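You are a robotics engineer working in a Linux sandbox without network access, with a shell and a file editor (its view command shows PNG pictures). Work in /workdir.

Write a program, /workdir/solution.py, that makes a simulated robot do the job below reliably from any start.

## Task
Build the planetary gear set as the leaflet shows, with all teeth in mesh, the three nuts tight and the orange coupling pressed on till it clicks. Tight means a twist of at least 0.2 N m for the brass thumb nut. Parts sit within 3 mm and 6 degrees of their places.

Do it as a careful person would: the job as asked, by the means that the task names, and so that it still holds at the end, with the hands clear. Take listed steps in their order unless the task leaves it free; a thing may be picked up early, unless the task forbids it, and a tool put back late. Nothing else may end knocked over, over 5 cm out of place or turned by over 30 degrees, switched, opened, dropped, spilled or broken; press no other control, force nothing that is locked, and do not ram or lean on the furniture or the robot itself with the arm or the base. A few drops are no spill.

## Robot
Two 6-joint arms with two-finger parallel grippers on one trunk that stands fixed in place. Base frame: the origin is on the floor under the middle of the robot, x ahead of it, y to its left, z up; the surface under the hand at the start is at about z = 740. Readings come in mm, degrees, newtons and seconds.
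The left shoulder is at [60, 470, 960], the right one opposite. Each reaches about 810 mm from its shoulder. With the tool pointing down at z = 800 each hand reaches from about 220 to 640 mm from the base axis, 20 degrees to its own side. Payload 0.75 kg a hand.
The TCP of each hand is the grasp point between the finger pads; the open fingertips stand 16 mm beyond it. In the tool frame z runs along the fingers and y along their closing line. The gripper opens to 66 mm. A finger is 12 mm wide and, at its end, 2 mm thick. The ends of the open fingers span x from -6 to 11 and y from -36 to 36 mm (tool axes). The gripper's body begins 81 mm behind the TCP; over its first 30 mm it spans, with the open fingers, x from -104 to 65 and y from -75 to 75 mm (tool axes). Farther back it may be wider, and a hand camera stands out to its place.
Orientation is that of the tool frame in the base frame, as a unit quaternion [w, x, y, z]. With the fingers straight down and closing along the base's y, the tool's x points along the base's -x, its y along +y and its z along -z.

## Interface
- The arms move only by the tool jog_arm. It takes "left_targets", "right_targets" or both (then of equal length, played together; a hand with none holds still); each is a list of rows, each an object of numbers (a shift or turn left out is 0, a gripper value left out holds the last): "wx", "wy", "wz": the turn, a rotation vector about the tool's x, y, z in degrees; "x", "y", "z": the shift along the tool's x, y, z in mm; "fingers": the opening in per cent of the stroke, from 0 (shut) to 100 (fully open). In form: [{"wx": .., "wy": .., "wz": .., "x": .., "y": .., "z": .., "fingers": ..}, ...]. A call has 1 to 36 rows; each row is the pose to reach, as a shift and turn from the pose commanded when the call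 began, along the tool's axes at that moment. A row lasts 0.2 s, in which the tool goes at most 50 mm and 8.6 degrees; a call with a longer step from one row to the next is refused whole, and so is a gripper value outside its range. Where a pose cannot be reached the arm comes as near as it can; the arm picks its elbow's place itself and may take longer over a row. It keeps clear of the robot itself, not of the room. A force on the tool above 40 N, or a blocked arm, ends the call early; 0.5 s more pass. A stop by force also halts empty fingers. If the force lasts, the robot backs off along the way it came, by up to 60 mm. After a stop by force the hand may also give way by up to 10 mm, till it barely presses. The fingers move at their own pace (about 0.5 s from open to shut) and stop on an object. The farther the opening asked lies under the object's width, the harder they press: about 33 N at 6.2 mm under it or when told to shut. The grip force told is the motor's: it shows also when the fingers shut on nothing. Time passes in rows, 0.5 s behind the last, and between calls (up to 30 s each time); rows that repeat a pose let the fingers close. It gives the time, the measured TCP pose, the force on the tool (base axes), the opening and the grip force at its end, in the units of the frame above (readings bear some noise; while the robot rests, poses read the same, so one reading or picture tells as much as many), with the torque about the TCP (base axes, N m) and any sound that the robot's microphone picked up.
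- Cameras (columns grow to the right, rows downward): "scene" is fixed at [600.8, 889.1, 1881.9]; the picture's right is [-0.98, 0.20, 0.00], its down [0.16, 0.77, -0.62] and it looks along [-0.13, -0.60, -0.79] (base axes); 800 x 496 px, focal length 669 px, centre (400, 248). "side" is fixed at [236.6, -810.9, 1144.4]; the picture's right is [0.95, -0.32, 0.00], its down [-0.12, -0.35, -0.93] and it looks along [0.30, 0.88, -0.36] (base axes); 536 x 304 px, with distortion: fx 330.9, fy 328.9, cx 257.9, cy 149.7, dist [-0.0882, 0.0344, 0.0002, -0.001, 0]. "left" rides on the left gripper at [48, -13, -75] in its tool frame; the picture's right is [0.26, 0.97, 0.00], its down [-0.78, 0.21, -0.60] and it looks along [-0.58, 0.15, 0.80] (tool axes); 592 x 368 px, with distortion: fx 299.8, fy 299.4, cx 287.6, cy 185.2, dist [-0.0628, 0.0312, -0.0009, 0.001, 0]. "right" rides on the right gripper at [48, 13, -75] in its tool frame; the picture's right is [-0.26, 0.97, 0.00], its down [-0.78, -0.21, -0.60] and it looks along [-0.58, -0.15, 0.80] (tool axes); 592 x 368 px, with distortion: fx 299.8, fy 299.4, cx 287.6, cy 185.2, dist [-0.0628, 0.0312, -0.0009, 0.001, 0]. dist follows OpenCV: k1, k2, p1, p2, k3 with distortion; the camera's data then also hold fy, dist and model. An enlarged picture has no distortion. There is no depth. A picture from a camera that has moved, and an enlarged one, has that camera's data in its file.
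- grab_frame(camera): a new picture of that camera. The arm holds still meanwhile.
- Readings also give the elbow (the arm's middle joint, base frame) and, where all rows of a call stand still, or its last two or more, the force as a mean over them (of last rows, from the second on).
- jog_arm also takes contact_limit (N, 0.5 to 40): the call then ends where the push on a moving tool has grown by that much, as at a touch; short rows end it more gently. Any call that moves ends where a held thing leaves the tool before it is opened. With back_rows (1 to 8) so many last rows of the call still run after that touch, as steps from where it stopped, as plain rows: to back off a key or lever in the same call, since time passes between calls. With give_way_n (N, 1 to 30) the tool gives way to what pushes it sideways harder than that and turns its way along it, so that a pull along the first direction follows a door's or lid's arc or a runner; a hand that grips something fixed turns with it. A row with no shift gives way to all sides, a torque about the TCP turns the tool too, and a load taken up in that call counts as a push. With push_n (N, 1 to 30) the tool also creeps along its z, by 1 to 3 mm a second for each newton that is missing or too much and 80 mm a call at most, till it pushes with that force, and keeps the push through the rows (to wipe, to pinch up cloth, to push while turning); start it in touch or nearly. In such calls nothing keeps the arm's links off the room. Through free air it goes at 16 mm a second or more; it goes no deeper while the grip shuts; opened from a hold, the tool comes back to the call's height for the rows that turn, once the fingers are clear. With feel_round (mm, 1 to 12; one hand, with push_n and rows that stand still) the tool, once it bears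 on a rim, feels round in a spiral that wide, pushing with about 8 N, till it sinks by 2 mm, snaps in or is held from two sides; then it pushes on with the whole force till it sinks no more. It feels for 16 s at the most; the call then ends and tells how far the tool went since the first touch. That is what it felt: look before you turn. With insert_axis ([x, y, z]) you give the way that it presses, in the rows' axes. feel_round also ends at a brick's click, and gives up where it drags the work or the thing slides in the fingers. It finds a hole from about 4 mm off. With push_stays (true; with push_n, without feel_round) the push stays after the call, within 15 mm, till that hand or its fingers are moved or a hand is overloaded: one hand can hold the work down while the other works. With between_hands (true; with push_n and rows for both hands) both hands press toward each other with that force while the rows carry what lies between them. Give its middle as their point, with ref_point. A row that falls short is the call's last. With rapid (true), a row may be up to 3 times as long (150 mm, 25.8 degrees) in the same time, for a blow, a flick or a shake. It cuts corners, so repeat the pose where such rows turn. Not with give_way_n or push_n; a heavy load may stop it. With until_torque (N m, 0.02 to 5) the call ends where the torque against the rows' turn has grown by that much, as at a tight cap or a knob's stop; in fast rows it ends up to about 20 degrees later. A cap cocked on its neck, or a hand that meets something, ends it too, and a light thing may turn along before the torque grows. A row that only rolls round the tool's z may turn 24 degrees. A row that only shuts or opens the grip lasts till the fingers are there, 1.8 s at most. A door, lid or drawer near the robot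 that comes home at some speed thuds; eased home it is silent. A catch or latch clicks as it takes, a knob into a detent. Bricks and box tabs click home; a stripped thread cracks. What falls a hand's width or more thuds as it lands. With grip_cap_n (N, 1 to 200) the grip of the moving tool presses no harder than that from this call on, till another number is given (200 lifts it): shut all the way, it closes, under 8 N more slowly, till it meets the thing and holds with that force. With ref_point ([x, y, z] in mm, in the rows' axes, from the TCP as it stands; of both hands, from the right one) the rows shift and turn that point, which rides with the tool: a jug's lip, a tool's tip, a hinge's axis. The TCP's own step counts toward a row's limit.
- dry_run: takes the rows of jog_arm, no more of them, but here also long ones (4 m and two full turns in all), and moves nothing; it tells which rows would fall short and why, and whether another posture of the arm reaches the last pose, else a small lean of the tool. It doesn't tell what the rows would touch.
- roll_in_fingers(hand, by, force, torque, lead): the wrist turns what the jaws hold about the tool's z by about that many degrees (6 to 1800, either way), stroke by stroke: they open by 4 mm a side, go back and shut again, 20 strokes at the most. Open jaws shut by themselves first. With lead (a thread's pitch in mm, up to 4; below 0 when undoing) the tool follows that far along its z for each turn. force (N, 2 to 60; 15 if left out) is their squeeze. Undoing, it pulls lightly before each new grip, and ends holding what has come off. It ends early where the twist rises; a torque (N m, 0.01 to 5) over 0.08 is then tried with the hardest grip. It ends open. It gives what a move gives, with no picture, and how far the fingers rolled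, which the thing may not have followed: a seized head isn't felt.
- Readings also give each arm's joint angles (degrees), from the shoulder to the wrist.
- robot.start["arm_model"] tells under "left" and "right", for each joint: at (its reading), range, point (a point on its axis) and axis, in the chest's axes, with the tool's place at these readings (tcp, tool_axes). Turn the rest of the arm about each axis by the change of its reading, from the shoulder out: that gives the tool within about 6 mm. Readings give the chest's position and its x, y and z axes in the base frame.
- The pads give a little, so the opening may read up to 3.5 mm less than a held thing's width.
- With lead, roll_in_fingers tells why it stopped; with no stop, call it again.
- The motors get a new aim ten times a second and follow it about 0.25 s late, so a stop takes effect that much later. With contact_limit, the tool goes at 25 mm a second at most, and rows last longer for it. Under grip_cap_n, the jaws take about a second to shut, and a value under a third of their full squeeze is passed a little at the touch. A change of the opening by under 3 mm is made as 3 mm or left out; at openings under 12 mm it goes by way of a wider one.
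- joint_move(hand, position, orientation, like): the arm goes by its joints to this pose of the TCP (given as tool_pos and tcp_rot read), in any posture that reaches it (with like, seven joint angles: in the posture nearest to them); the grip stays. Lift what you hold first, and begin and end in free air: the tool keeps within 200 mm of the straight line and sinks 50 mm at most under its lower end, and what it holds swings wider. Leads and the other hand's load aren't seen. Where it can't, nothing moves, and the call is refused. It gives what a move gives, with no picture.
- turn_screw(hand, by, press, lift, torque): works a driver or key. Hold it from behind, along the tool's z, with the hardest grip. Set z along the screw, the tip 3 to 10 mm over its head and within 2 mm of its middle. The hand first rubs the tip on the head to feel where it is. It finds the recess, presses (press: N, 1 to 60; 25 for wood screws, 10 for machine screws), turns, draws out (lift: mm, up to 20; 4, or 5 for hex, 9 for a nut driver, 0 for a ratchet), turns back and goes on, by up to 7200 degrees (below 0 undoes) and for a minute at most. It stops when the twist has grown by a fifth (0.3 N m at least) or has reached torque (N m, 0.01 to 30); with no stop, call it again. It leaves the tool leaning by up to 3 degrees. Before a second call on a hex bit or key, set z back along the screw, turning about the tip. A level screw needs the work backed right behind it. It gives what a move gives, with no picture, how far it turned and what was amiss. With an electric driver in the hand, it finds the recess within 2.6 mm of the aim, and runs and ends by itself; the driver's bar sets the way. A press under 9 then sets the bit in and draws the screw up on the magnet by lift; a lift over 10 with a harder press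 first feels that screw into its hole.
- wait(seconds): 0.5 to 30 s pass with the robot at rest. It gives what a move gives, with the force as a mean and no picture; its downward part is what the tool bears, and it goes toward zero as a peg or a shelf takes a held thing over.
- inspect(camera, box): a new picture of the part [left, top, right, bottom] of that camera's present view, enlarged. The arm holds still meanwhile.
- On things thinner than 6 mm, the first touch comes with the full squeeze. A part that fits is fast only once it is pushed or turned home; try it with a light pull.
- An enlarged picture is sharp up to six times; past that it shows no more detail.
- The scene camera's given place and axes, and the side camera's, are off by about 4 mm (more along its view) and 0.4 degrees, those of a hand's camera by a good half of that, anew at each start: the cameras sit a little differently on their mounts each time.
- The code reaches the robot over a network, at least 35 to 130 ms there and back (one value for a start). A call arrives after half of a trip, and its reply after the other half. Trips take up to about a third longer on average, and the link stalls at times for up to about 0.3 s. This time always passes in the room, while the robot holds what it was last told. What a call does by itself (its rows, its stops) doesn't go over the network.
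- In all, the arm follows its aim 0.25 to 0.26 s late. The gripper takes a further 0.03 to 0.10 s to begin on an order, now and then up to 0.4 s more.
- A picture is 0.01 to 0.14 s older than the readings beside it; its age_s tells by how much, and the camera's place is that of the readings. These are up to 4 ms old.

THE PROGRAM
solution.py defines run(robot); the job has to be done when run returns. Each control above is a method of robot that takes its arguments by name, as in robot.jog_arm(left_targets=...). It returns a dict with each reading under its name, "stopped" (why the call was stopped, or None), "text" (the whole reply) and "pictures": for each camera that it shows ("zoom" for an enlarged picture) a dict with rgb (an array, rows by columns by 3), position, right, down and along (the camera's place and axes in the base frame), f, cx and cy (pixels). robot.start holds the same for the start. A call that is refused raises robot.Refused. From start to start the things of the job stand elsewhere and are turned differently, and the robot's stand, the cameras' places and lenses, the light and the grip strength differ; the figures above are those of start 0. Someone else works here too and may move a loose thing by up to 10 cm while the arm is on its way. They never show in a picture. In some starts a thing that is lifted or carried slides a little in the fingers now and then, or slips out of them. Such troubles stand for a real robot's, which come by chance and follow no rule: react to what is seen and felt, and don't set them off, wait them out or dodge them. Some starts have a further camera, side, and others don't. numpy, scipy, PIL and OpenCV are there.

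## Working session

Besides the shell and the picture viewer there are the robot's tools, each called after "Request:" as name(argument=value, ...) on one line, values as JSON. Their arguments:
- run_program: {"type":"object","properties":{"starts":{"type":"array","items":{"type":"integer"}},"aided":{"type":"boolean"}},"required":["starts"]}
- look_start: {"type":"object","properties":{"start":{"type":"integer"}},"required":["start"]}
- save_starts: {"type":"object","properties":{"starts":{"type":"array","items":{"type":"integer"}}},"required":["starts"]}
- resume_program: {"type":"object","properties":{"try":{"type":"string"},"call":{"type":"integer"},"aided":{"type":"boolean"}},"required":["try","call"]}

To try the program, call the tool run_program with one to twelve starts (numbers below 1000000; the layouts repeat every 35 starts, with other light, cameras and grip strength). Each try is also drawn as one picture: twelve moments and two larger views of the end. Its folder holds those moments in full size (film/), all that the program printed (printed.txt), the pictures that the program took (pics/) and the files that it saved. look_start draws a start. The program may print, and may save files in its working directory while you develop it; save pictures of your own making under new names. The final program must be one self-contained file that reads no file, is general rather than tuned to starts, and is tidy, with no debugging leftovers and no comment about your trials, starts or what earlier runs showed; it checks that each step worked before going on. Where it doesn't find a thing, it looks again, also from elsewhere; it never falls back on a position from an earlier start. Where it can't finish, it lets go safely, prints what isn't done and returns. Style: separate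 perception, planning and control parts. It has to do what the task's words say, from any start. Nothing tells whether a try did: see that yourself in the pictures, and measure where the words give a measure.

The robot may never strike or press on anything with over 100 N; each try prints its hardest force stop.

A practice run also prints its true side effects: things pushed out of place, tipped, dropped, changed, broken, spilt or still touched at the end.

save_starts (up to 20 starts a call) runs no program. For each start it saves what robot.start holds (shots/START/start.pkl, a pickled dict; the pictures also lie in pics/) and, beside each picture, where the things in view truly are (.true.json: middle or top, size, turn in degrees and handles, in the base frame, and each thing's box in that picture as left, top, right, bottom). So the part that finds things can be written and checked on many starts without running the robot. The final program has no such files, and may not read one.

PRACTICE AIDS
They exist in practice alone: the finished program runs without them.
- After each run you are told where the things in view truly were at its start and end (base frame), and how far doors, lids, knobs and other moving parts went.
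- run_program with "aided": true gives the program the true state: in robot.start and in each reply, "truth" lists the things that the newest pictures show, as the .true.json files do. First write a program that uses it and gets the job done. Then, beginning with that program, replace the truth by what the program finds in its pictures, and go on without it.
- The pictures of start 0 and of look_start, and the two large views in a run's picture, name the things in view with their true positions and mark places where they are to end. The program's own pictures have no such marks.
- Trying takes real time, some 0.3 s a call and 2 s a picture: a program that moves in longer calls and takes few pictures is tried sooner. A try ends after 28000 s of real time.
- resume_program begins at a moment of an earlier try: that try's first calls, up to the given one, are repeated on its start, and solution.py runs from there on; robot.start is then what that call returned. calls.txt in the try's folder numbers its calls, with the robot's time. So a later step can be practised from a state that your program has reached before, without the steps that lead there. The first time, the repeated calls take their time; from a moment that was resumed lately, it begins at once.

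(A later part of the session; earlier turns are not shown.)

View /workdir/v/a.png

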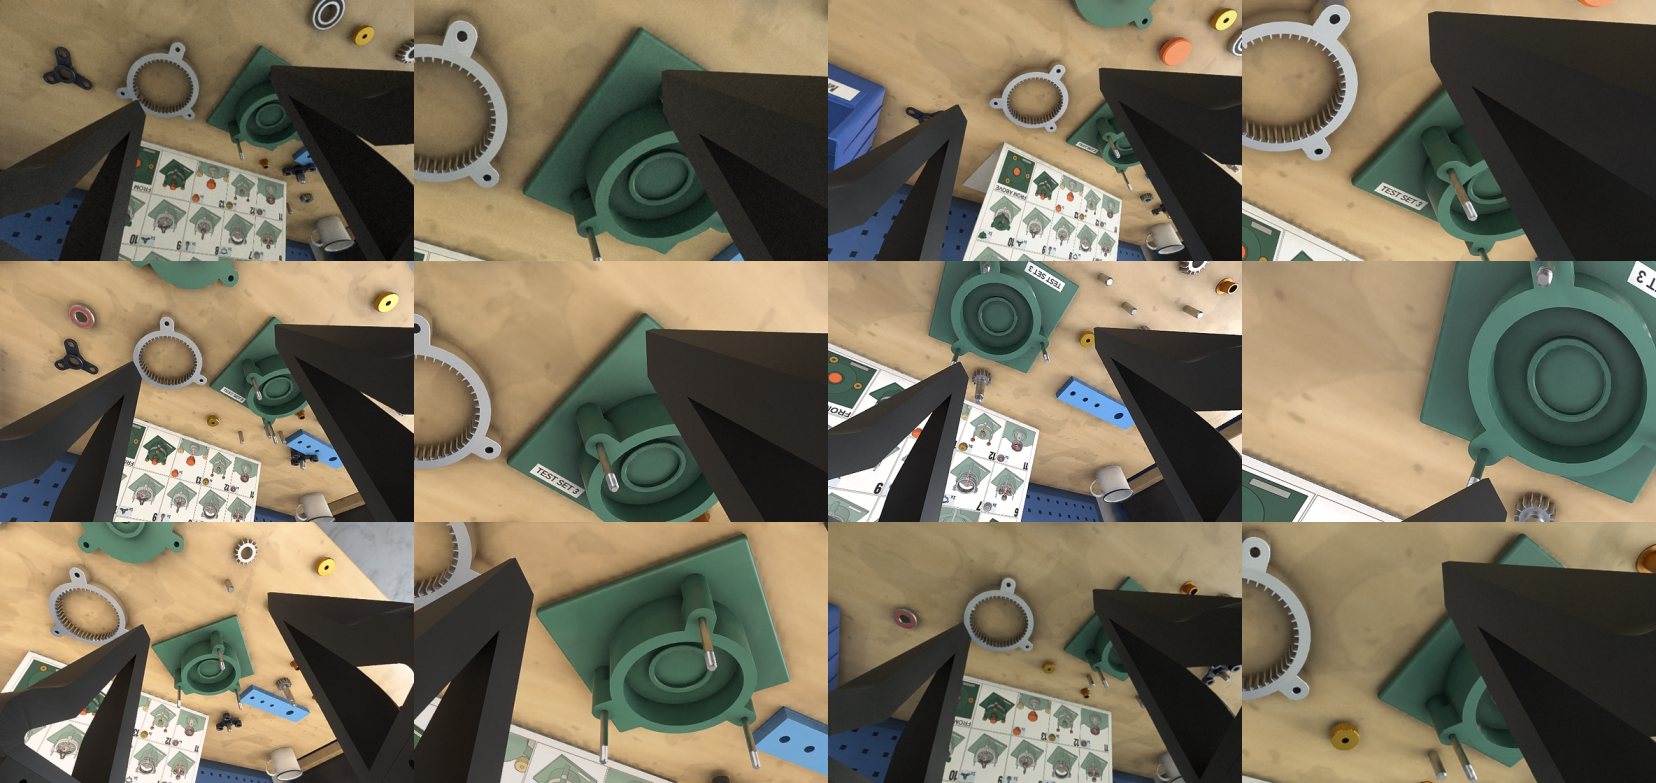

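```bash
cd /workdir; wc -l src/*.py dev/*.py; cat src/a_geometry.py src/b_kinematics.py
```

```text
   113 src/a_geometry.py
    98 src/b_kinematics.py
   152 src/c_shape.py
   154 src/d_parts.py
   193 src/e_fit.py
    42 src/f_calib.py
   100 src/g_bench.py
    56 src/h_find.py
   114 src/i_plan.py
   128 src/j_arm.py
    70 dev/b.py
    46 dev/base0.py
    45 dev/cal.py
  1150 dev/core.py
   377 dev/fc.py
   274 dev/fitcore.py
    59 dev/h_collect.py
    12 dev/h_common.py
   183 dev/h_phys.py
    39 dev/hous.py
    24 dev/kin0.py
  1164 dev/lib.py
   670 dev/lib_old.py
     7 dev/lint.py
    54 dev/meas.py
    14 dev/montage.py
    17 dev/off.py
    18 dev/plan_view.py
    10 dev/plot.py
     5 dev/r1.py
    32 dev/r10.py
     4 dev/r2.py
    16 dev/r3.py
    14 dev/r4.py
    28 dev/r5.py
    22 dev/r6.py
    12 dev/r6a.py
    10 dev/r7.py
    20 dev/r8.py
     4 dev/r8a.py
    21 dev/r9.py
    36 dev/s1.py
     9 dev/sheet.py
     8 dev/show.py
     8 dev/stats.py
    11 dev/stitch.py
     5 dev/t.py
    11 dev/tile.py
    14 dev/tools.py
  5673 total
"""Builds the planetary gear set with two soft arms and their hand cameras.

Parts of the file: geometry, the parts' shapes, perception, planning, control, and the job itself.
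Lengths are in mm and angles in degrees unless a name says otherwise. A pose is a 4 x 4 matrix.
"""
import collections
import functools
import itertools
import math

import cv2
import numpy as np
from scipy.spatial import ConvexHull
from scipy.spatial.transform import Rotation

cv2.setNumThreads(1)

# ======================================================================== geometry

UP = np.array([0.0, 0.0, 1.0])


def turn(vector):
    """Rotation matrix of a rotation vector given in degrees."""
    return cv2.Rodrigues(np.radians(np.asarray(vector, float)))[0]


def turn_vector(matrix):
    """Rotation vector, in degrees, of a rotation matrix."""
    return Rotation.from_matrix(matrix).as_rotvec(degrees=True)


def about_x(angle):
    return turn([angle, 0, 0])


def about_y(angle):
    return turn([0, angle, 0])


def about_z(angle):
    return turn([0, 0, angle])


def pose(rotation=None, position=(0, 0, 0)):
    matrix = np.eye(4)
    if rotation is not None:
        matrix[:3, :3] = rotation
    matrix[:3, 3] = position
    return matrix


def inverse(matrix):
    return pose(matrix[:3, :3].T, -matrix[:3, :3].T @ matrix[:3, 3])


def apply(matrix, points):
    return np.asarray(points, float) @ matrix[:3, :3].T + matrix[:3, 3]


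def shifted(matrix, by):
    return pose(matrix[:3, :3], matrix[:3, 3] + by)


def twist_pose(twist):
    """Pose of a shift and a rotation vector, given as six numbers."""
    return pose(turn(twist[3:]), twist[:3])


def pose_twist(matrix):
    return np.r_[matrix[:3, 3], turn_vector(matrix[:3, :3])]


def unit(vector):
    vector = np.asarray(vector, float)
    return vector / max(np.linalg.norm(vector), 1e-9)


def polar(radius, angle, z=0.0):
    return np.array([radius * math.cos(math.radians(angle)), radius * math.sin(math.radians(angle)), z])


def bearing_of(vector):
    return math.degrees(math.atan2(vector[1], vector[0]))


def yaw_of(matrix):
    return bearing_of(matrix[:3, 0])


def wrap(angle, period=360.0):
    return (angle + period / 2) % period - period / 2


def angle_between(a, b):
    return math.degrees(math.acos(np.clip(unit(a) @ unit(b), -1, 1)))


def aligning(a, b):
    """The smallest rotation that takes direction a to direction b."""
    return turn(unit(np.cross(a, b)) * angle_between(a, b))


def upright(position, yaw=0.0):
    return pose(about_z(yaw), position)



def between(start, end, step=30.0, swing=6.0):
    """Poses from start to end, at most step and swing apart."""
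    shift, rotation = end[:3, 3] - start[:3, 3], turn_vector(end[:3, :3] @ start[:3, :3].T)
    count = max(1, math.ceil(np.linalg.norm(shift) / step), math.ceil(np.linalg.norm(rotation) / swing))
    return [pose(turn(rotation * k) @ start[:3, :3], start[:3, 3] + shift * k) for k in np.arange(1, count + 1) / count]


# ======================================================================== the arms' geometry

TABLE = 740.0
DOWN = np.diag([-1.0, 1.0, -1.0])                  # the tool with its fingers straight down
POINTING = np.array([[0, 0, 1.0], [0, 1, 0], [-1, 0, 0]])
SHOULDERS = {'left': np.array([60.0, 470.0, 960.0]), 'right': np.array([60.0, -470.0, 960.0])}
UPPER_ARM, FOREARM, HAND = np.array([59.55, 0.0, 300.0]), 300.0, 199.73
JOINT_LOW, JOINT_HIGH = np.array([-150, -90, 19, -120, 15, -165]), np.array([150, 67, 150, 120, 122, 165])
MOUNTS = {'left': twist_pose([47.79, -12.69, -74.18, -31.146, -23.974, 72.444]),      # the cameras, in the tool's frame
          'right': twist_pose([47.63, 12.66, -75.35, -25.665, -33.362, 100.802])}
STROKE, TIP = 66.0, 16.0                           # the gripper's opening; the fingertips beyond the TCP


def chain(side, joints):
    """The tool's pose at these joint angles, and a point on each joint's axis with its direction."""
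    shoulder, waist = SHOULDERS[side], about_z(joints[0])
    upper = waist @ about_y(joints[1])
    elbow = shoulder + upper @ UPPER_ARM
    fore = upper @ about_y(joints[2] - 90) @ about_x(joints[3])
    wrist = elbow + fore[:, 0] * FOREARM
    hand = fore @ about_y(joints[4]) @ about_x(joints[5])
    points = np.array([shoulder, shoulder, elbow, elbow, wrist, wrist])
    axes = np.array([UP, waist[:, 1], waist[:, 1], fore[:, 0], fore[:, 1], hand[:, 0]])
    return pose(hand @ POINTING, wrist + hand[:, 0] * HAND), points, axes


def solve_joints(side, tool):
    """Joint angles for a pose of the tool; beyond the arm's reach, those of the stretched arm."""
    x, y, z = tool[:3, 3] - tool[:3, 2] * HAND - SHOULDERS[side]
    upper, bend = math.hypot(*UPPER_ARM), math.atan2(UPPER_ARM[0], UPPER_ARM[2])
    span = min(max(math.hypot(x, y, z), 20.0), upper + FOREARM - 1e-6)
    lift = math.acos((upper ** 2 + span ** 2 - FOREARM ** 2) / (2 * upper * span)) + math.atan2(z, math.hypot(x, y))
    inner = math.acos((upper ** 2 + FOREARM ** 2 - span ** 2) / (2 * upper * FOREARM))
    arm = np.degrees([math.atan2(y, x), math.pi / 2 - bend - lift, math.pi - inner + bend])
    m = (about_z(arm[0]) @ about_y(arm[1] + arm[2] - 90)).T @ tool[:3, :3] @ POINTING.T
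    wrist = [math.atan2(m[1, 0], -m[2, 0]), math.acos(min(max(m[0, 0], -1), 1)), math.atan2(m[0, 1], m[0, 2])]
    return np.r_[arm, np.degrees(wrist)]


def within_limits(joints):
    return bool(np.all(joints > JOINT_LOW) and np.all(joints < JOINT_HIGH))


def shoulder_load(side, joints, weight=0.0):
    """The torque, in N m, with which the arm and a weight in its hand bear on the shoulder."""
    tool, points, _ = chain(side, joints)
    return np.array([points[2], points[4], tool[:3, 3]] - points[0]) @ polar(1, joints[0]) @ [9.2, 12.5, weight] / 1000


def leaning(heading, lean=0.0):
    """The tool with its camera's side away from heading and its fingers leaning toward heading."""
    return about_z(heading) @ about_y(-lean) @ DOWN


def twists_at(frame, points, axes):
    """Twists, in this frame, of turning by one degree about each of the axes."""
    shifts = np.radians(np.cross(axes, frame[:3, 3] - points))
    return np.hstack([shifts @ frame[:3, :3], axes @ frame[:3, :3]]).T


def twists_from(frame, other):
    """The matrix that takes a small twist in the other frame to the same motion in this frame."""
    shifts = np.vstack([frame[:3, :3].T @ other[:3, :3], np.zeros((3, 3))])
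    return np.hstack([shifts, twists_at(frame, other[:3, 3], other[:3, :3].T)])


class ArmModel:
    """Where an arm's tool and camera truly are: errors of its base, its joints' zeros and its camera's mount."""

    SPREAD = np.array([5, 5, 2, 0.4, 0.4, 0.4, 1, 1, 1.5, 3, 3, 3, 2, 2, 2, 0.25, 0.25, 0.25])

    def __init__(self, side):
        self.side = side
        self.adopt(np.zeros(18))

    def adopt(self, errors):
        shoulder = pose(position=SHOULDERS[self.side])
        self.errors, self.zeros = errors, errors[6:12]
        self.base = shoulder @ twist_pose(errors[:6]) @ inverse(shoulder)
        self.mount = MOUNTS[self.side] @ twist_pose(errors[12:])

    def tool(self, joints):
        return self.base @ chain(self.side, joints + self.zeros)[0]

    def joints_for(self, tool):
        return solve_joints(self.side, inverse(self.base) @ tool) - self.zeros

    def reaches(self, tool):
        return within_limits(solve_joints(self.side, inverse(self.base) @ tool)) and within_limits(self.joints_for(tool))

    def sensitivity(self, joints, frame):
        """How each error moves the camera, as twists in the given frame."""
        tool, points, axes = chain(self.side, joints + self.zeros)
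        return np.hstack([twists_from(frame, pose(position=SHOULDERS[self.side])),
                          twists_at(frame, apply(self.base, points), axes @ self.base[:3, :3].T),
                          twists_from(frame, self.base @ tool @ self.mount)])
```

```bash
cd /workdir; cat src/c_shape.py src/d_parts.py
```

```text
# ======================================================================== the shapes of the parts and the gripper

class Shape:
    """What a thing looks like: its sharp edges, its round posts and the upright solids that it is made of."""

    def __init__(self):
        self.points, self.tangents = np.zeros((0, 3)), np.zeros((0, 3))
        self.posts, self.solids, self.slabs = [], [], []

    def _add(self, points, tangents):
        self.points, self.tangents = np.vstack([self.points, points]), np.vstack([self.tangents, tangents])
        return self

    def arc(self, radius, z, centre=(0, 0), start=0.0, end=360.0, count=32):
        angles = np.radians(start + (end - start) * (np.arange(count) + 0.5) / count)
        out = np.stack([np.cos(angles), np.sin(angles), 0 * angles], 1)
        return self._add(out * radius + [centre[0], centre[1], z], np.cross(UP, out))

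    def arcs(self, *profile, count=32):
        for radius, z in profile:
            self.arc(radius, z, count=count)
        return self

    def line(self, a, b, count=6):
        a, b = np.asarray(a, float), np.asarray(b, float)
        return self._add(a + (np.arange(count)[:, None] + 0.5) / count * (b - a), np.tile(unit(b - a), (count, 1)))

    def post(self, radius, low, high, centre=(0, 0), count=6):
        self.posts.append((centre[0], centre[1], radius, low, high, count))
        return self

    def solid(self, radius, low, high, centre=(0, 0), bore=0.0):
        self.solids.append((centre[0], centre[1], bore, radius, low, high))
        return self

    def slab(self, x0, x1, y0, y1, high):
        corners = [(x0, y0, high), (x1, y0, high), (x1, y1, high), (x0, y1, high)]
        for a, b in zip(corners, corners[1:] + corners[:1]):
            self.line(a, b, count=10)
        self.slabs.append((x0, x1, y0, y1, high))
        return self

    def include(self, other, where):
        """Takes in another shape that stands upright at this pose."""
        self._add(apply(where, other.points), other.tangents @ where[:3, :3].T)
        for x, y, radius, low, high, count in other.posts:
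            self.post(radius, low + where[2, 3], high + where[2, 3], apply(where, [x, y, low]), count)
        for x, y, bore, radius, low, high in other.solids:
            self.solid(radius, low + where[2, 3], high + where[2, 3], apply(where, [x, y, low]), bore)
        return self

    def crown(self):
        """Points all over the tops of the solids and slabs."""
        discs = [polar(ring, angle, high) + [x, y, 0] for x, y, bore, radius, _, high in self.solids
                 for ring in np.linspace(radius, bore, math.ceil((radius - bore) / 7) + 1)
                 for angle in np.linspace(0, 360, int(ring * 1.5) + 2)[1:]]
        flats = [(x, y, high) for x0, x1, y0, y1, high in self.slabs
                 for x in np.linspace(x0, x1, int((x1 - x0) / 8)) for y in np.linspace(y0, y1, int((y1 - y0) / 8))]
        return np.array(discs + flats)

    def faces(self):
        """Points well within the tops of the solids and slabs."""
        discs = [polar((radius + bore) / 2, angle, high) + [x, y, 0] for x, y, bore, radius, _, high in self.solids
                 for angle in np.linspace(0, 360, int(radius + bore) + 4)[1:]]
        flats = [(x, y, high) for x0, x1, y0, y1, high in self.slabs for x in np.linspace(x0 + 5, x1 - 5, 12) for y in (y0 + 5, y1 - 5)]
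        return np.array(discs + flats)

    def hulls(self):
        """The corners of each solid and slab."""
        return ([np.array([polar(radius, angle, z) + [x, y, 0] for angle in range(0, 360, 20) for z in (low, high)])
                 for x, y, _, radius, low, high in self.solids]
                + [np.array(list(itertools.product((x0, x1), (y0, y1), (0, high))), float) for x0, x1, y0, y1, high in self.slabs])

    def edges_from(self, eye):
        """Edge points and their tangents, with the posts' outlines as seen from eye."""
        points, tangents = [self.points], [self.tangents]
        for x, y, radius, low, high, count in self.posts:
            distance = math.hypot(eye[0] - x, eye[1] - y)
            spread = math.degrees(math.acos(min(radius / max(distance, 1e-6), 1.0)))
            for side in (-1, 1):
                foot = polar(radius, bearing_of([eye[0] - x, eye[1] - y]) + side * spread) + [x, y, 0]
                points.append(foot + np.outer(low + (high - low) * (np.arange(count) + 0.5) / count, UP))
                tangents.append(np.tile(UP, (count, 1)))
        return np.vstack(points), np.vstack(tangents)

    def hides(self, points, eye, margin=-0.25):
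        """Which of the points (in this shape's frame) lie behind one of its solids."""
        if not self.solids:
            return np.zeros(len(points), bool)
        x, y, bore, radius, low, high = np.array(self.solids).T[:, :, None]
        ray = eye - points
        rise = np.where(np.abs(ray[:, 2]) < 1e-6, 1e-6, ray[:, 2])
        first, last = (low - margin - points[:, 2]) / rise, (high + margin - points[:, 2]) / rise
        first, last = np.maximum(np.minimum(first, last), 0), np.minimum(np.maximum(first, last), 1)
        px, py = points[:, 0] - x, points[:, 1] - y
        closest = np.clip(-(px * ray[:, 0] + py * ray[:, 1]) / (ray[:, 0] ** 2 + ray[:, 1] ** 2 + 1e-9), first, last)

        def off_axis(t):
            return np.hypot(px + t * ray[:, 0], py + t * ray[:, 1])

        farthest = np.maximum(off_axis(first), off_axis(last))
        return ((first < last) & (off_axis(closest) < radius + margin) & (farthest > bore - margin)).any(0)


class Block:
    """A convex piece of the gripper, given by sections (z, least x, most x, least y, most y)."""

    def __init__(self, *sections):
        self.corners = np.array([(x, y, z) for z, x0, x1, y0, y1 in sections for x in (x0, x1) for y in (y0, y1)], float)
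        self.planes = np.unique(ConvexHull(self.corners).equations.round(5), axis=0)

    def meets(self, points, rays, margin):
        """Which of the segments from the points along the rays come within margin of the block."""
        gap = points @ self.planes[:, :3].T + self.planes[:, 3] - margin
        rate = np.broadcast_to(rays @ self.planes[:, :3].T, gap.shape)
        crossing = -gap / np.where(np.abs(rate) < 1e-9, 1e-9, rate)
        return np.where(rate <= -1e-9, crossing, 0).max(1, initial=0) < np.where(rate > -1e-9, crossing, 1).min(1, initial=1)


class Gripper:
    """The gripper at one opening, in the tool's frame."""

    FINGER = Block((TIP, -2, 8, 0, 2), (-39, -22, 20, 7, 25), (-54, -27, 29, 7, 27), (-81, -22, 24, 7, 27))
    BODY = Block((-81, -104, 65, -75, 75), (-150, -104, 65, -75, 75))
    CAMERA = Block((-64, 35, 68, -28, 28), (-90, 35, 68, -28, 28))
    PINCH = np.array([3.0, 0.0, TIP - 3])            # the middle of the fingertips' hold

    def __init__(self, opening):
        self.opening = opening

    def fingers_meet(self, points, rays, margin):
        out = np.array([0, self.opening / 2, 0])
        return (self.FINGER.meets(points - out, rays, margin)
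                | self.FINGER.meets(points * [1, -1, 1] - out, rays * [1, -1, 1], margin))

    def hides(self, points, eye):
        return self.fingers_meet(points, eye - points, 0.8)

    def clearance(self, tool, points):
        """How far, in a few grades, the gripper stays from things that reach from the table up to these points."""
        points, down = apply(inverse(tool), points), -300 * tool[2, :3]
        for margin in (7.0, 4.0, 2.0, 0.7):
            points = points[self.fingers_meet(points, down, margin) | self.BODY.meets(points, down, 2 * margin)
                            | self.CAMERA.meets(points, down, 2 * margin)]
            if not len(points):
                return margin
        return 0.0


STUDS = [polar(66, angle)[:2] for angle in (60, 180, 300)]
PIN_HOLES = [polar(30, angle)[:2] for angle in (0, 120, 240)]


def eared_disc(low, high, bore=0.0, hole=3.35):
    """The outline that housing, ring gear and cover share: a round wall with an ear for each stud."""
    shape = Shape().solid(56, low, high, bore=bore)
    for stud in STUDS:
        angle = bearing_of(stud)
        shape.arc(56, high, start=angle + 12, end=angle + 108, count=20)
        shape.arc(9.9, high, stud, angle - 90, angle + 90, count=8).arc(hole, high, stud, count=8)
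        shape.solid(10, low, high, stud, bore=hole).solid(6.5, low, high, stud * 56 / 66)
    return shape


def housing_shape():
    shape = eared_disc(0, 53.9, bore=46, hole=3).post(56, 14, 51, count=4)
    shape.arc(46, 53.9, count=60).arcs((46, 30.1), (21.4, 34.7), (25.7, 35.8), count=24).solid(25.7, 30, 35.8, bore=21.6)
    shape.slab(-88, 80, -80, 80, 12)
    for stud in STUDS:
        shape.post(3, 57, 97, stud, count=8).arc(1.95, 101, stud, count=6).solid(3, 54, 101, stud)
    return shape


def spider(shape, hub, end, low, high):
    """Adds the three arms of the carrier or its top."""
    for hole in PIN_HOLES:
        along = pose(about_z(bearing_of(hole)))
        for side in (-end, end):
            shape.line(apply(along, [hub, side, high]), apply(along, [27, side, high]), count=5)
        shape.solid(end, low, high, hole * 0.5).solid(end - 2, low, high, hole * 0.6)
    return shape


def carrier_shape():
    shape = Shape().arcs((4, 44.1), (6, 41), (10, 24.7), count=18).post(6, 26, 40, count=4)
    shape.solid(6, 25, 41).solid(4, 41, 44.1).solid(10, 0, 24.7).solid(16, 10, 15.2)
    for hole in PIN_HOLES:
        shape.arc(5.15, 22.1, hole, count=12).arc(6.2, 23.1, hole, count=12).arc(10.05, 22.7, hole, count=20)
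        shape.post(10, 11, 21, hole, count=3).solid(10, 10, 22.7, hole, bore=6.2)
    return spider(shape, 15, 9.5, 10, 15.2)


def carrier_top_shape():
    shape = Shape().arcs((9.5, 9.2), (15.05, 8.9), (9.5, 0.5), count=28).solid(15, 0, 8.9, bore=9.5)
    for hole in PIN_HOLES:
        angle = bearing_of(hole)
        shape.arc(5.45, 3.7, hole, count=16).arc(9.5, 3.7, hole, angle - 90, angle + 90, count=12)
        shape.solid(9.5, 0, 3.7, hole, bore=5.45)
        along = pose(about_z(angle))
        for side in (-9.5, 9.5):
            shape.line(apply(along, [14, side, 3.7]), apply(along, [30, side, 3.7]), count=5)
        shape.solid(7.5, 0, 3.7, hole * 0.57)
    return shape


def bearing_shape(bore, radius, height, seal):
    shape = Shape().arcs((bore + 0.75, height), (seal[0], height), (seal[1], height), (radius - 1.05, height))
    shape.arcs((radius, height - 1), (radius, 0.9), (bore, 0.9), count=24).post(radius, 2, height - 2, count=3)
    return shape.solid(radius, 0.9, height - 1, bore=bore)


def pin_shape():
    return Shape().arcs((3.55, 33), (5, 30.8), (5, 1.5), count=24).post(5, 3, 29, count=10).solid(5, 1.5, 30.8).solid(3.55, 0, 33)


def bush_shape():
    shape = Shape().arcs((5.35, 17.1), (7.2, 16.6), (11, 1.6)).post(7.2, 3, 15, count=5)
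    return shape.solid(7.2, 0, 16.6, bore=5.3).solid(11, 0, 1.6, bore=7)


def planet_shape():
    shape = Shape().arcs((8.25, 15.2), (12.4, 15.2), count=40).arc(7.45, 1.7, count=16)
    return shape.solid(12.4, 0, 15.2, bore=7.6).solid(17, 0, 12, bore=13)


def ring_shape():
    return eared_disc(0, 18, bore=47.4).arc(47.4, 18, count=60).solid(48, 0, 15, bore=43.6)


def sun_shape():
    shape = Shape().arcs((3.1, 70.9), (4.7, 68.6), (6.4, 59.8), (7.4, 58.4), (8.5, 20.8), count=20).arc(12.4, 15.1, count=40)
    shape.post(7.4, 23, 57, count=8).solid(3.1, 68, 70.9).solid(4.7, 58, 68.6).solid(7.4, 20, 58.4).solid(8.5, 15, 20.8)
    return shape.solid(12.4, 0, 15.1).solid(17, 0, 12, bore=13)


def cover_shape():
    shape = eared_disc(0, 19.3).arcs((8.95, 27.2), (17.7, 31.2), (22.9, 31.6)).arc(23, 19.4, count=20)
    return shape.solid(23, 19, 31.6, bore=17.8).solid(18, 19, 27.2, bore=9)


def nut_shape():
    shape = Shape().arcs((3.35, 15), (12, 15), count=36).post(12.9, 2, 13, count=4)
    return shape.solid(12.9, 1, 14, bore=3.3).solid(12, 0, 15, bore=3.3)


def coupling_shape():
    shape = Shape().arcs((16.75, 29), (18.75, 27), (18.75, 17), count=40).post(18.75, 18, 26, count=3)
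    return shape.solid(16.75, 27, 29).solid(18.75, 17, 27).solid(11, 0, 17)


class Kind:
    """A kind of thing.

    grip: the width that the fingers hold and the height of their tips on the part;
    seat: the height of its foot in the housing;
    catches: the heights over its seat at which it may catch on its way down;
    period: the turn after which it looks the same (0 for round parts); weight: in newtons.
    """

    def __init__(self, name, shape, colour, grip=None, seat=0.0, catches=(), period=0, count=1, weight=0.8):
        self.name, self.shape, self.colour, self.grip, self.seat, self.catches = name, shape, colour, grip, seat, catches
        self.period, self.count, self.weight = period, count, weight
        self.radius, self.height = float(np.linalg.norm(shape.crown[:, :2], axis=1).max()), float(shape.crown[:, 2].max())
        self.bounds = np.array([polar(self.radius, angle, z) for angle in range(0, 360, 45) for z in (0, self.height)])


BARE, GREY, GREEN, BLUE, WARM = range(5)            # colours; BARE is the table's
HOUSING = Kind('gear housing', housing_shape(), GREEN, (10, 42), period=360, weight=0)
PARTS_BLOCK = Kind('parts block', Shape().slab(-110, 110, -25, 25, 16), BLUE, period=180)
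LARGE_BEARING = Kind('large bearing', bearing_shape(10, 21, 12, (13.3, 17.8)), GREY, (42, 6.5), 30, (5.8,))
CARRIER = Kind('planet carrier', carrier_shape(), GREY, (12, 29), 31, (11,), period=120, weight=1.9)
PIN = Kind('planet pin', pin_shape(), GREY, (10, 20), 46.5, (7.6,), count=3)
BUSH = Kind('bronze bush', bush_shape(), WARM, (14.4, 7), 54.2, (25,), count=3)
PLANET = Kind('planet gear', planet_shape(), GREY, (33, 4), 56, (23, 15.4), count=3)
RING = Kind('ring gear', ring_shape(), GREY, (12, 5), 54, (47, 17.5), period=120, weight=5.8)
SUN = Kind('sun gear shaft', sun_shape(), GREY, (14.8, 34), 55.4, (18.8, 15), weight=1.8)
CARRIER_TOP = Kind('carrier top', carrier_top_shape(), GREY, (30, 4.2), 71.4, (55, 7.7), period=120)
COVER = Kind('housing cover', cover_shape(), GREEN, (46, 22), 71.5, (40, 29), period=120, weight=3.4)
SMALL_BEARING = Kind('small bearing', bearing_shape(7.5, 17.5, 11, (10.55, 14.65)), WARM, (35, 5.3), 99.2, (28, 17))
NUT = Kind('thumb nut', nut_shape(), WARM, (25.5, 4), 90.9, (10.2,), count=3)
COUPLING = Kind('orange coupling', coupling_shape(), WARM, (37.5, 17), 114.4, (12.2,))
LEAFLET = [LARGE_BEARING, CARRIER, PIN, BUSH, PLANET, RING, SUN, CARRIER_TOP, COVER, SMALL_BEARING, NUT, COUPLING]


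class Thing:
    """One part, where it was last seen."""

    def __init__(self, kind, placed):
        self.kind, self.pose, self.mounted = kind, placed, False

    @property
    def position(self):
        return self.pose[:3, 3]

    @property
    def crown(self):
        return apply(self.pose, self.kind.shape.crown)

    @property
    def bounds(self):
        return apply(self.pose, self.kind.bounds)
```

```bash
cd /workdir; cat src/e_fit.py src/f_calib.py
```

```text
# ======================================================================== perception

Fit = collections.namedtuple('Fit', 'pose score count information')
WOOD = np.float32([0.15, -0.26])                    # a hue: the logarithms of red and of blue over green
HUES = [(BARE, (0, 0)), (GREY, (-0.14, 0.23)), (GREEN, (-0.65, 0.1)), (BLUE, (-0.6, 0.65)),
        (WARM, (0.08, -0.5)), (WARM, (0.3, -0.3)), (WARM, (0.45, 0.15))]         # counted from the table's hue


def looseness(spread, frame=np.eye(4), pivot=None):
    """Covariance of a twist in frame, for these spreads of shift and turn in the pivot's frame."""
    change = np.eye(6) if pivot is None else twists_from(frame, pivot)
    return change @ np.diag(np.square(spread)) @ change.T


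class Picture:
    """An undistorted picture from a hand's camera, and the fitting of shapes to its edges."""

    def __init__(self, data, model, opening):
        self.rgb, self.model, self.gripper = data['rgb'], model, Gripper(opening)
        self.f, self.centre = float(data['f']), np.array([data['cx'] - 0.5, data['cy'] - 0.5])
        self.size = np.array(self.rgb.shape[1::-1])
        axes = Rotation.from_matrix(np.array([data['right'], data['down'], data['along']], float).T).as_matrix()
        self.joints = solve_joints(model.side, pose(axes, data['position']) @ inverse(MOUNTS[model.side]))
        self.camera = model.tool(self.joints) @ model.mount
        self.tone = cv2.GaussianBlur(np.log(self.rgb.astype(np.float32) + 20), (0, 0), 0.9)
        self._directions = {}

    @property
    def tool(self):
        return self.camera @ inverse(self.model.mount)

    def pixels(self, points):
        points = apply(inverse(self.camera), points)
        return points[..., :2] / np.maximum(points[..., 2:], 1.0) * self.f + self.centre

    def on_level(self, pixel, z):
        """The point at height z that a pixel shows."""
        ray = self.camera[:3, :3] @ np.r_[(np.asarray(pixel) - self.centre) / self.f, 1.0]
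        return self.camera[:3, 3] + ray * (z - self.camera[2, 3]) / min(ray[2], -0.05)

    def scale(self, point):
        """Pixels to the millimetre at a point."""
        return self.f / max(apply(inverse(self.camera), point)[2], 20.0)

    def inside(self, pixels):
        return ((pixels > 2) & (pixels < self.size - 3)).all(-1)

    def fingers(self):
        """Where the fingers cover the picture."""
        mask = np.zeros(self.rgb.shape[:2], np.uint8)
        for side in (1, -1):
            corners = (Gripper.FINGER.corners + [0, self.gripper.opening / 2, 0]) * [1, side, 1]
            outline = np.clip(self.pixels(apply(self.tool, corners)), -3e4, 3e4).astype(np.int32)
            cv2.fillConvexPoly(mask, cv2.convexHull(outline), 1)
        return cv2.dilate(mask, np.ones((int(self.f / 40), int(self.f / 40)), np.uint8)) > 0

    def directions(self, shrink):
        """Doubled edge direction at each pixel of the shrunk picture; its length tells how clear the edge is."""
        if shrink not in self._directions:
            tone = cv2.resize(self.tone, None, fx=1 / shrink, fy=1 / shrink, interpolation=cv2.INTER_AREA)
            self._directions[shrink] = edge_directions(tone)
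        return self._directions[shrink]

    def colours(self):
        """The colour of each pixel, judged against the table's."""
        hue = self.tone[..., [0, 2]] - self.tone[..., 1:2]
        wood = (np.abs(hue - WOOD).max(2) < 0.13) & (self.tone[..., 1] > 4.3)
        hue = hue - (np.median(hue[wood], axis=0) if wood.mean() > 0.05 else WOOD)
        nearest = np.argmin([np.square(hue - np.float32(sample)).sum(2) for _, sample in HUES], axis=0)
        return np.array([colour for colour, _ in HUES], np.uint8)[nearest]

    def sample(self, image, points):
        columns, rows = np.clip(np.round(self.pixels(points)), 0, self.size - 1).astype(int).T
        return image[rows, columns]

    def covered(self, things, margin):
        """Where these things, and margin round them, cover the picture."""
        mask = np.zeros(self.rgb.shape[:2], np.uint8)
        for thing in things:
            if (thing.position - self.camera[:3, 3]) @ self.camera[:3, 2] > 50:
                for hull in thing.kind.shape.hulls:
                    outline = cv2.convexHull(np.clip(self.pixels(apply(thing.pose, hull)), -3e4, 3e4).astype(np.int32))
                    cv2.fillConvexPoly(mask, outline, 1)
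                    cv2.polylines(mask, [outline], True, 1, int(2 * margin * self.scale(thing.position)) + 1)
        return mask > 0

    def in_sight(self, points, hiders):
        eye = self.camera[:3, 3]
        seen = (np.abs(self.pixels(points) - self.size / 2) < self.size).all(1) & ((points - eye) @ self.camera[:3, 2] > 10)
        for shape, placed in [(self.gripper, self.tool), *hiders]:
            back = inverse(placed)
            seen[seen] = ~shape.hides(apply(back, points[seen]), apply(back, eye))
        return seen

    def outline(self, shape, placed, hiders=()):
        """A shape's edge points (in its frame), their pixels and normals, and which of them are in sight."""
        points, tangents = shape.edges_from(apply(inverse(placed), self.camera[:3, 3]))
        spots = apply(placed, points)
        pixels = self.pixels(spots)
        along = self.pixels(spots + 0.1 * tangents @ placed[:3, :3].T) - pixels
        normals = along[:, ::-1] * [1, -1] / np.maximum(np.linalg.norm(along, axis=1), 1e-9)[:, None]
        return points, pixels, normals, self.in_sight(spots, [(shape, placed), *hiders])

    def edge_offsets(self, pixels, normals, reach):
        """Offset along each normal to the likeliest edge within reach, and how clear that edge is."""
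        span = int(math.ceil(reach)) + 2
        steps = np.arange(-span, span + 0.1, 0.5, dtype=np.float32)
        profile = 0
        for side in (-1.5, 0, 1.5):
            start = pixels + side * normals[:, ::-1] * [1, -1]
            grid = (start[:, None] + steps[None, :, None] * normals[:, None]).astype(np.float32)
            profile = profile + cv2.remap(self.tone, grid, None, cv2.INTER_LINEAR, borderMode=cv2.BORDER_REPLICATE)
        slope = np.linalg.norm(profile[:, 2:] - profile[:, :-2], axis=2) / 3
        before, here, after, steps = slope[:, :-2], slope[:, 1:-1], slope[:, 2:], steps[2:-2]
        clear = here ** 2 / (here ** 2 + 0.03 ** 2)
        merit = np.where((here >= before) & (here > after), clear * here ** 0.25 * np.exp(-(steps / reach) ** 2), 0)
        best, rows = merit.argmax(1), np.arange(len(pixels))
        before, here, after = before[rows, best], here[rows, best], after[rows, best]
        fine = 0.25 * (before - after) / np.minimum(before - 2 * here + after, -1e-9)
        return steps[best] + np.clip(fine, -0.25, 0.25), clear[rows, best] * (merit[rows, best] > 0)

    def slide(self, shape, guesses, reach, hiders=(), keep=3):
        """Slides each guessed pose over its level, by up to reach; gives the poses that match the edges best."""
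        scale = self.scale(guesses[0][:3, 3])
        shrink = 1 if scale < 2 else 2 if scale < 5 else 4
        field, span, found = self.directions(shrink), int(reach * scale / shrink) + 1, []
        for guess in guesses:
            points, pixels, normals, seen = self.outline(shape, guess, hiders)
            if seen.sum() < 8:
                continue
            cells, normals = np.round((pixels[seen] + 0.5) / shrink - 0.5).astype(int), normals[seen]
            low, high = cells.min(0), cells.max(0) + 1
            template = np.zeros((high[1] - low[1], high[0] - low[0], 2), np.float32)
            doubled = np.stack([normals[:, 0] ** 2 - normals[:, 1] ** 2, 2 * normals[:, 0] * normals[:, 1]], 1)
            np.add.at(template, (cells[:, 1] - low[1], cells[:, 0] - low[0]), doubled)
            window = cv2.warpAffine(field, np.float32([[1, 0, span - low[0]], [0, 1, span - low[1]]]),
                                    tuple(int(v) for v in high - low + 2 * span), flags=cv2.INTER_NEAREST)
            scores = cv2.matchTemplate(window, template, cv2.TM_CCORR) / seen.sum()
            middle = apply(guess, points[seen].mean(0))
            for _ in range(keep):
                _, score, _, peak = cv2.minMaxLoc(scores)
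                cv2.circle(scores, peak, 3, -1.0, -1)
                target = self.on_level(self.pixels(middle) + (np.array(peak) - span) * shrink, middle[2])
                found.append((score, shifted(guess, target - middle)))
        return [match[1] for match in sorted(found, key=lambda match: -match[0])[:keep]]

    def refine(self, shape, placed, loose, hiders=(), prior=None, reaches=(1.2, 0.8, 0.5, 0.3, 0.3)):
        """Draws a shape onto the picture's edges. It may leave its prior pose as the covariance loose allows."""
        prior, stiffness = placed if prior is None else prior, np.linalg.inv(loose)
        scale = self.scale(apply(placed, shape.points.mean(0)))
        for reach in np.clip(np.array(reaches) * scale, 2.0, 14.0):
            points, pixels, normals, seen = self.outline(shape, placed, hiders)
            seen &= self.inside(pixels)
            if seen.sum() < 8:
                return Fit(placed, 0.0, 0, np.zeros((6, 6)))
            offsets, clear = self.edge_offsets(pixels[seen], normals[seen], reach)
            slope = self.pixel_slope(placed, points[seen], normals[seen])
            drift, step = pose_twist(inverse(prior) @ placed), np.zeros(6)
            for width in (reach, 0.6 * reach, 0.35 * reach):
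                weights = clear / (1 + ((offsets - slope @ step) / width) ** 2) ** 2
                information = slope.T @ (slope * weights[:, None])
                step = np.linalg.solve(information + stiffness, slope.T @ (weights * offsets) - stiffness @ drift)
            placed = placed @ twist_pose(step)
        score = np.mean(clear * np.exp(-((offsets - slope @ step) / max(1.0, 0.15 * scale)) ** 2))
        return Fit(placed, float(score), int(seen.sum()), information)

    def pixel_slope(self, placed, points, normals):
        """How a twist of the shape, in its own frame, moves each edge point along its normal."""
        relative = inverse(self.camera) @ placed
        spots = apply(relative, points)
        depth = spots[:, 2:]
        pull = np.hstack([normals, -(normals * spots[:, :2]).sum(1, keepdims=True) / depth]) * self.f / depth
        pull = pull @ relative[:3, :3]
        return np.hstack([pull, np.radians(np.cross(points, pull))])

    def search(self, shape, guesses, reach, spread, hiders=(), keep=3):
        """The best fit of a shape within reach of the guessed poses."""
        fits = [self.refine(shape, start, looseness(spread), hiders) for start in self.slide(shape, guesses, reach, hiders, keep)]
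        return max(fits, key=merit_of, default=Fit(guesses[0], 0.0, 0, np.zeros((6, 6))))


def merit_of(fit):
    return fit.score * fit.count / (fit.count + 10)


def edge_directions(tone):
    gx, gy = cv2.Sobel(tone, -1, 1, 0, scale=0.125), cv2.Sobel(tone, -1, 0, 1, scale=0.125)
    xx, yy, xy = (gx * gx).sum(2), (gy * gy).sum(2), (gx * gy).sum(2)
    return np.dstack([xx - yy, 2 * xy]) / (xx + yy + 0.03 ** 2)[..., None]


class Calibration:
    """Works out both arms' errors and the housing's places from the pictures in which the housing was measured."""

    READING_NOISE = np.diag(np.square([0.25, 0.25, 0.25, 0.05, 0.05, 0.05]))

    def __init__(self, models):
        self.models, self.places, self.sightings = models, [], []

    @property
    def housing(self):
        return self.places[-1]

    def housing_moved(self, roughly):
        self.places.append(upright([roughly[0, 3], roughly[1, 3], TABLE], yaw_of(roughly)))

    def add(self, model, joints, seen, information):
        noise = 4 * np.linalg.inv(information + 1e-4 * np.eye(6)) + self.READING_NOISE
        self.sightings.append((self.models.index(model), len(self.places) - 1, joints, seen, np.linalg.inv(noise)))
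        self.solve()

    def solve(self):
        size = 36 + 3 * len(self.places)
        stiffness = np.r_[np.tile(ArmModel.SPREAD, 2), np.full(size - 36, 100.0)] ** -2
        for trust in (1e6, 100.0, 25.0, 25.0):
            errors = np.concatenate([model.errors for model in self.models] + [np.zeros(size - 36)])
            normal, pull = np.diag(stiffness), -stiffness * errors
            for arm, place, joints, seen, weight in self.sightings:
                model, housing = self.models[arm], self.places[place]
                misfit = pose_twist(inverse(housing) @ model.tool(joints) @ model.mount @ seen)
                slope = np.zeros((6, size))
                slope[:, 18 * arm:18 * arm + 18] = model.sensitivity(joints, housing)
                slope[:, 36 + 3 * place:39 + 3 * place] = -np.eye(6)[:, [0, 1, 5]]
                weighted = slope.T @ weight / (1 + misfit @ weight @ misfit / trust)
                normal += weighted @ slope
                pull -= weighted @ misfit
            self.covariance = np.linalg.inv(normal)
            step = self.covariance @ pull
            for arm, model in enumerate(self.models):
                model.adopt(model.errors + step[18 * arm:18 * arm + 18])
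            self.places = [place @ upright([x, y, 0], yaw) for place, (x, y, yaw) in zip(self.places, step[36:].reshape(-1, 3))]
```

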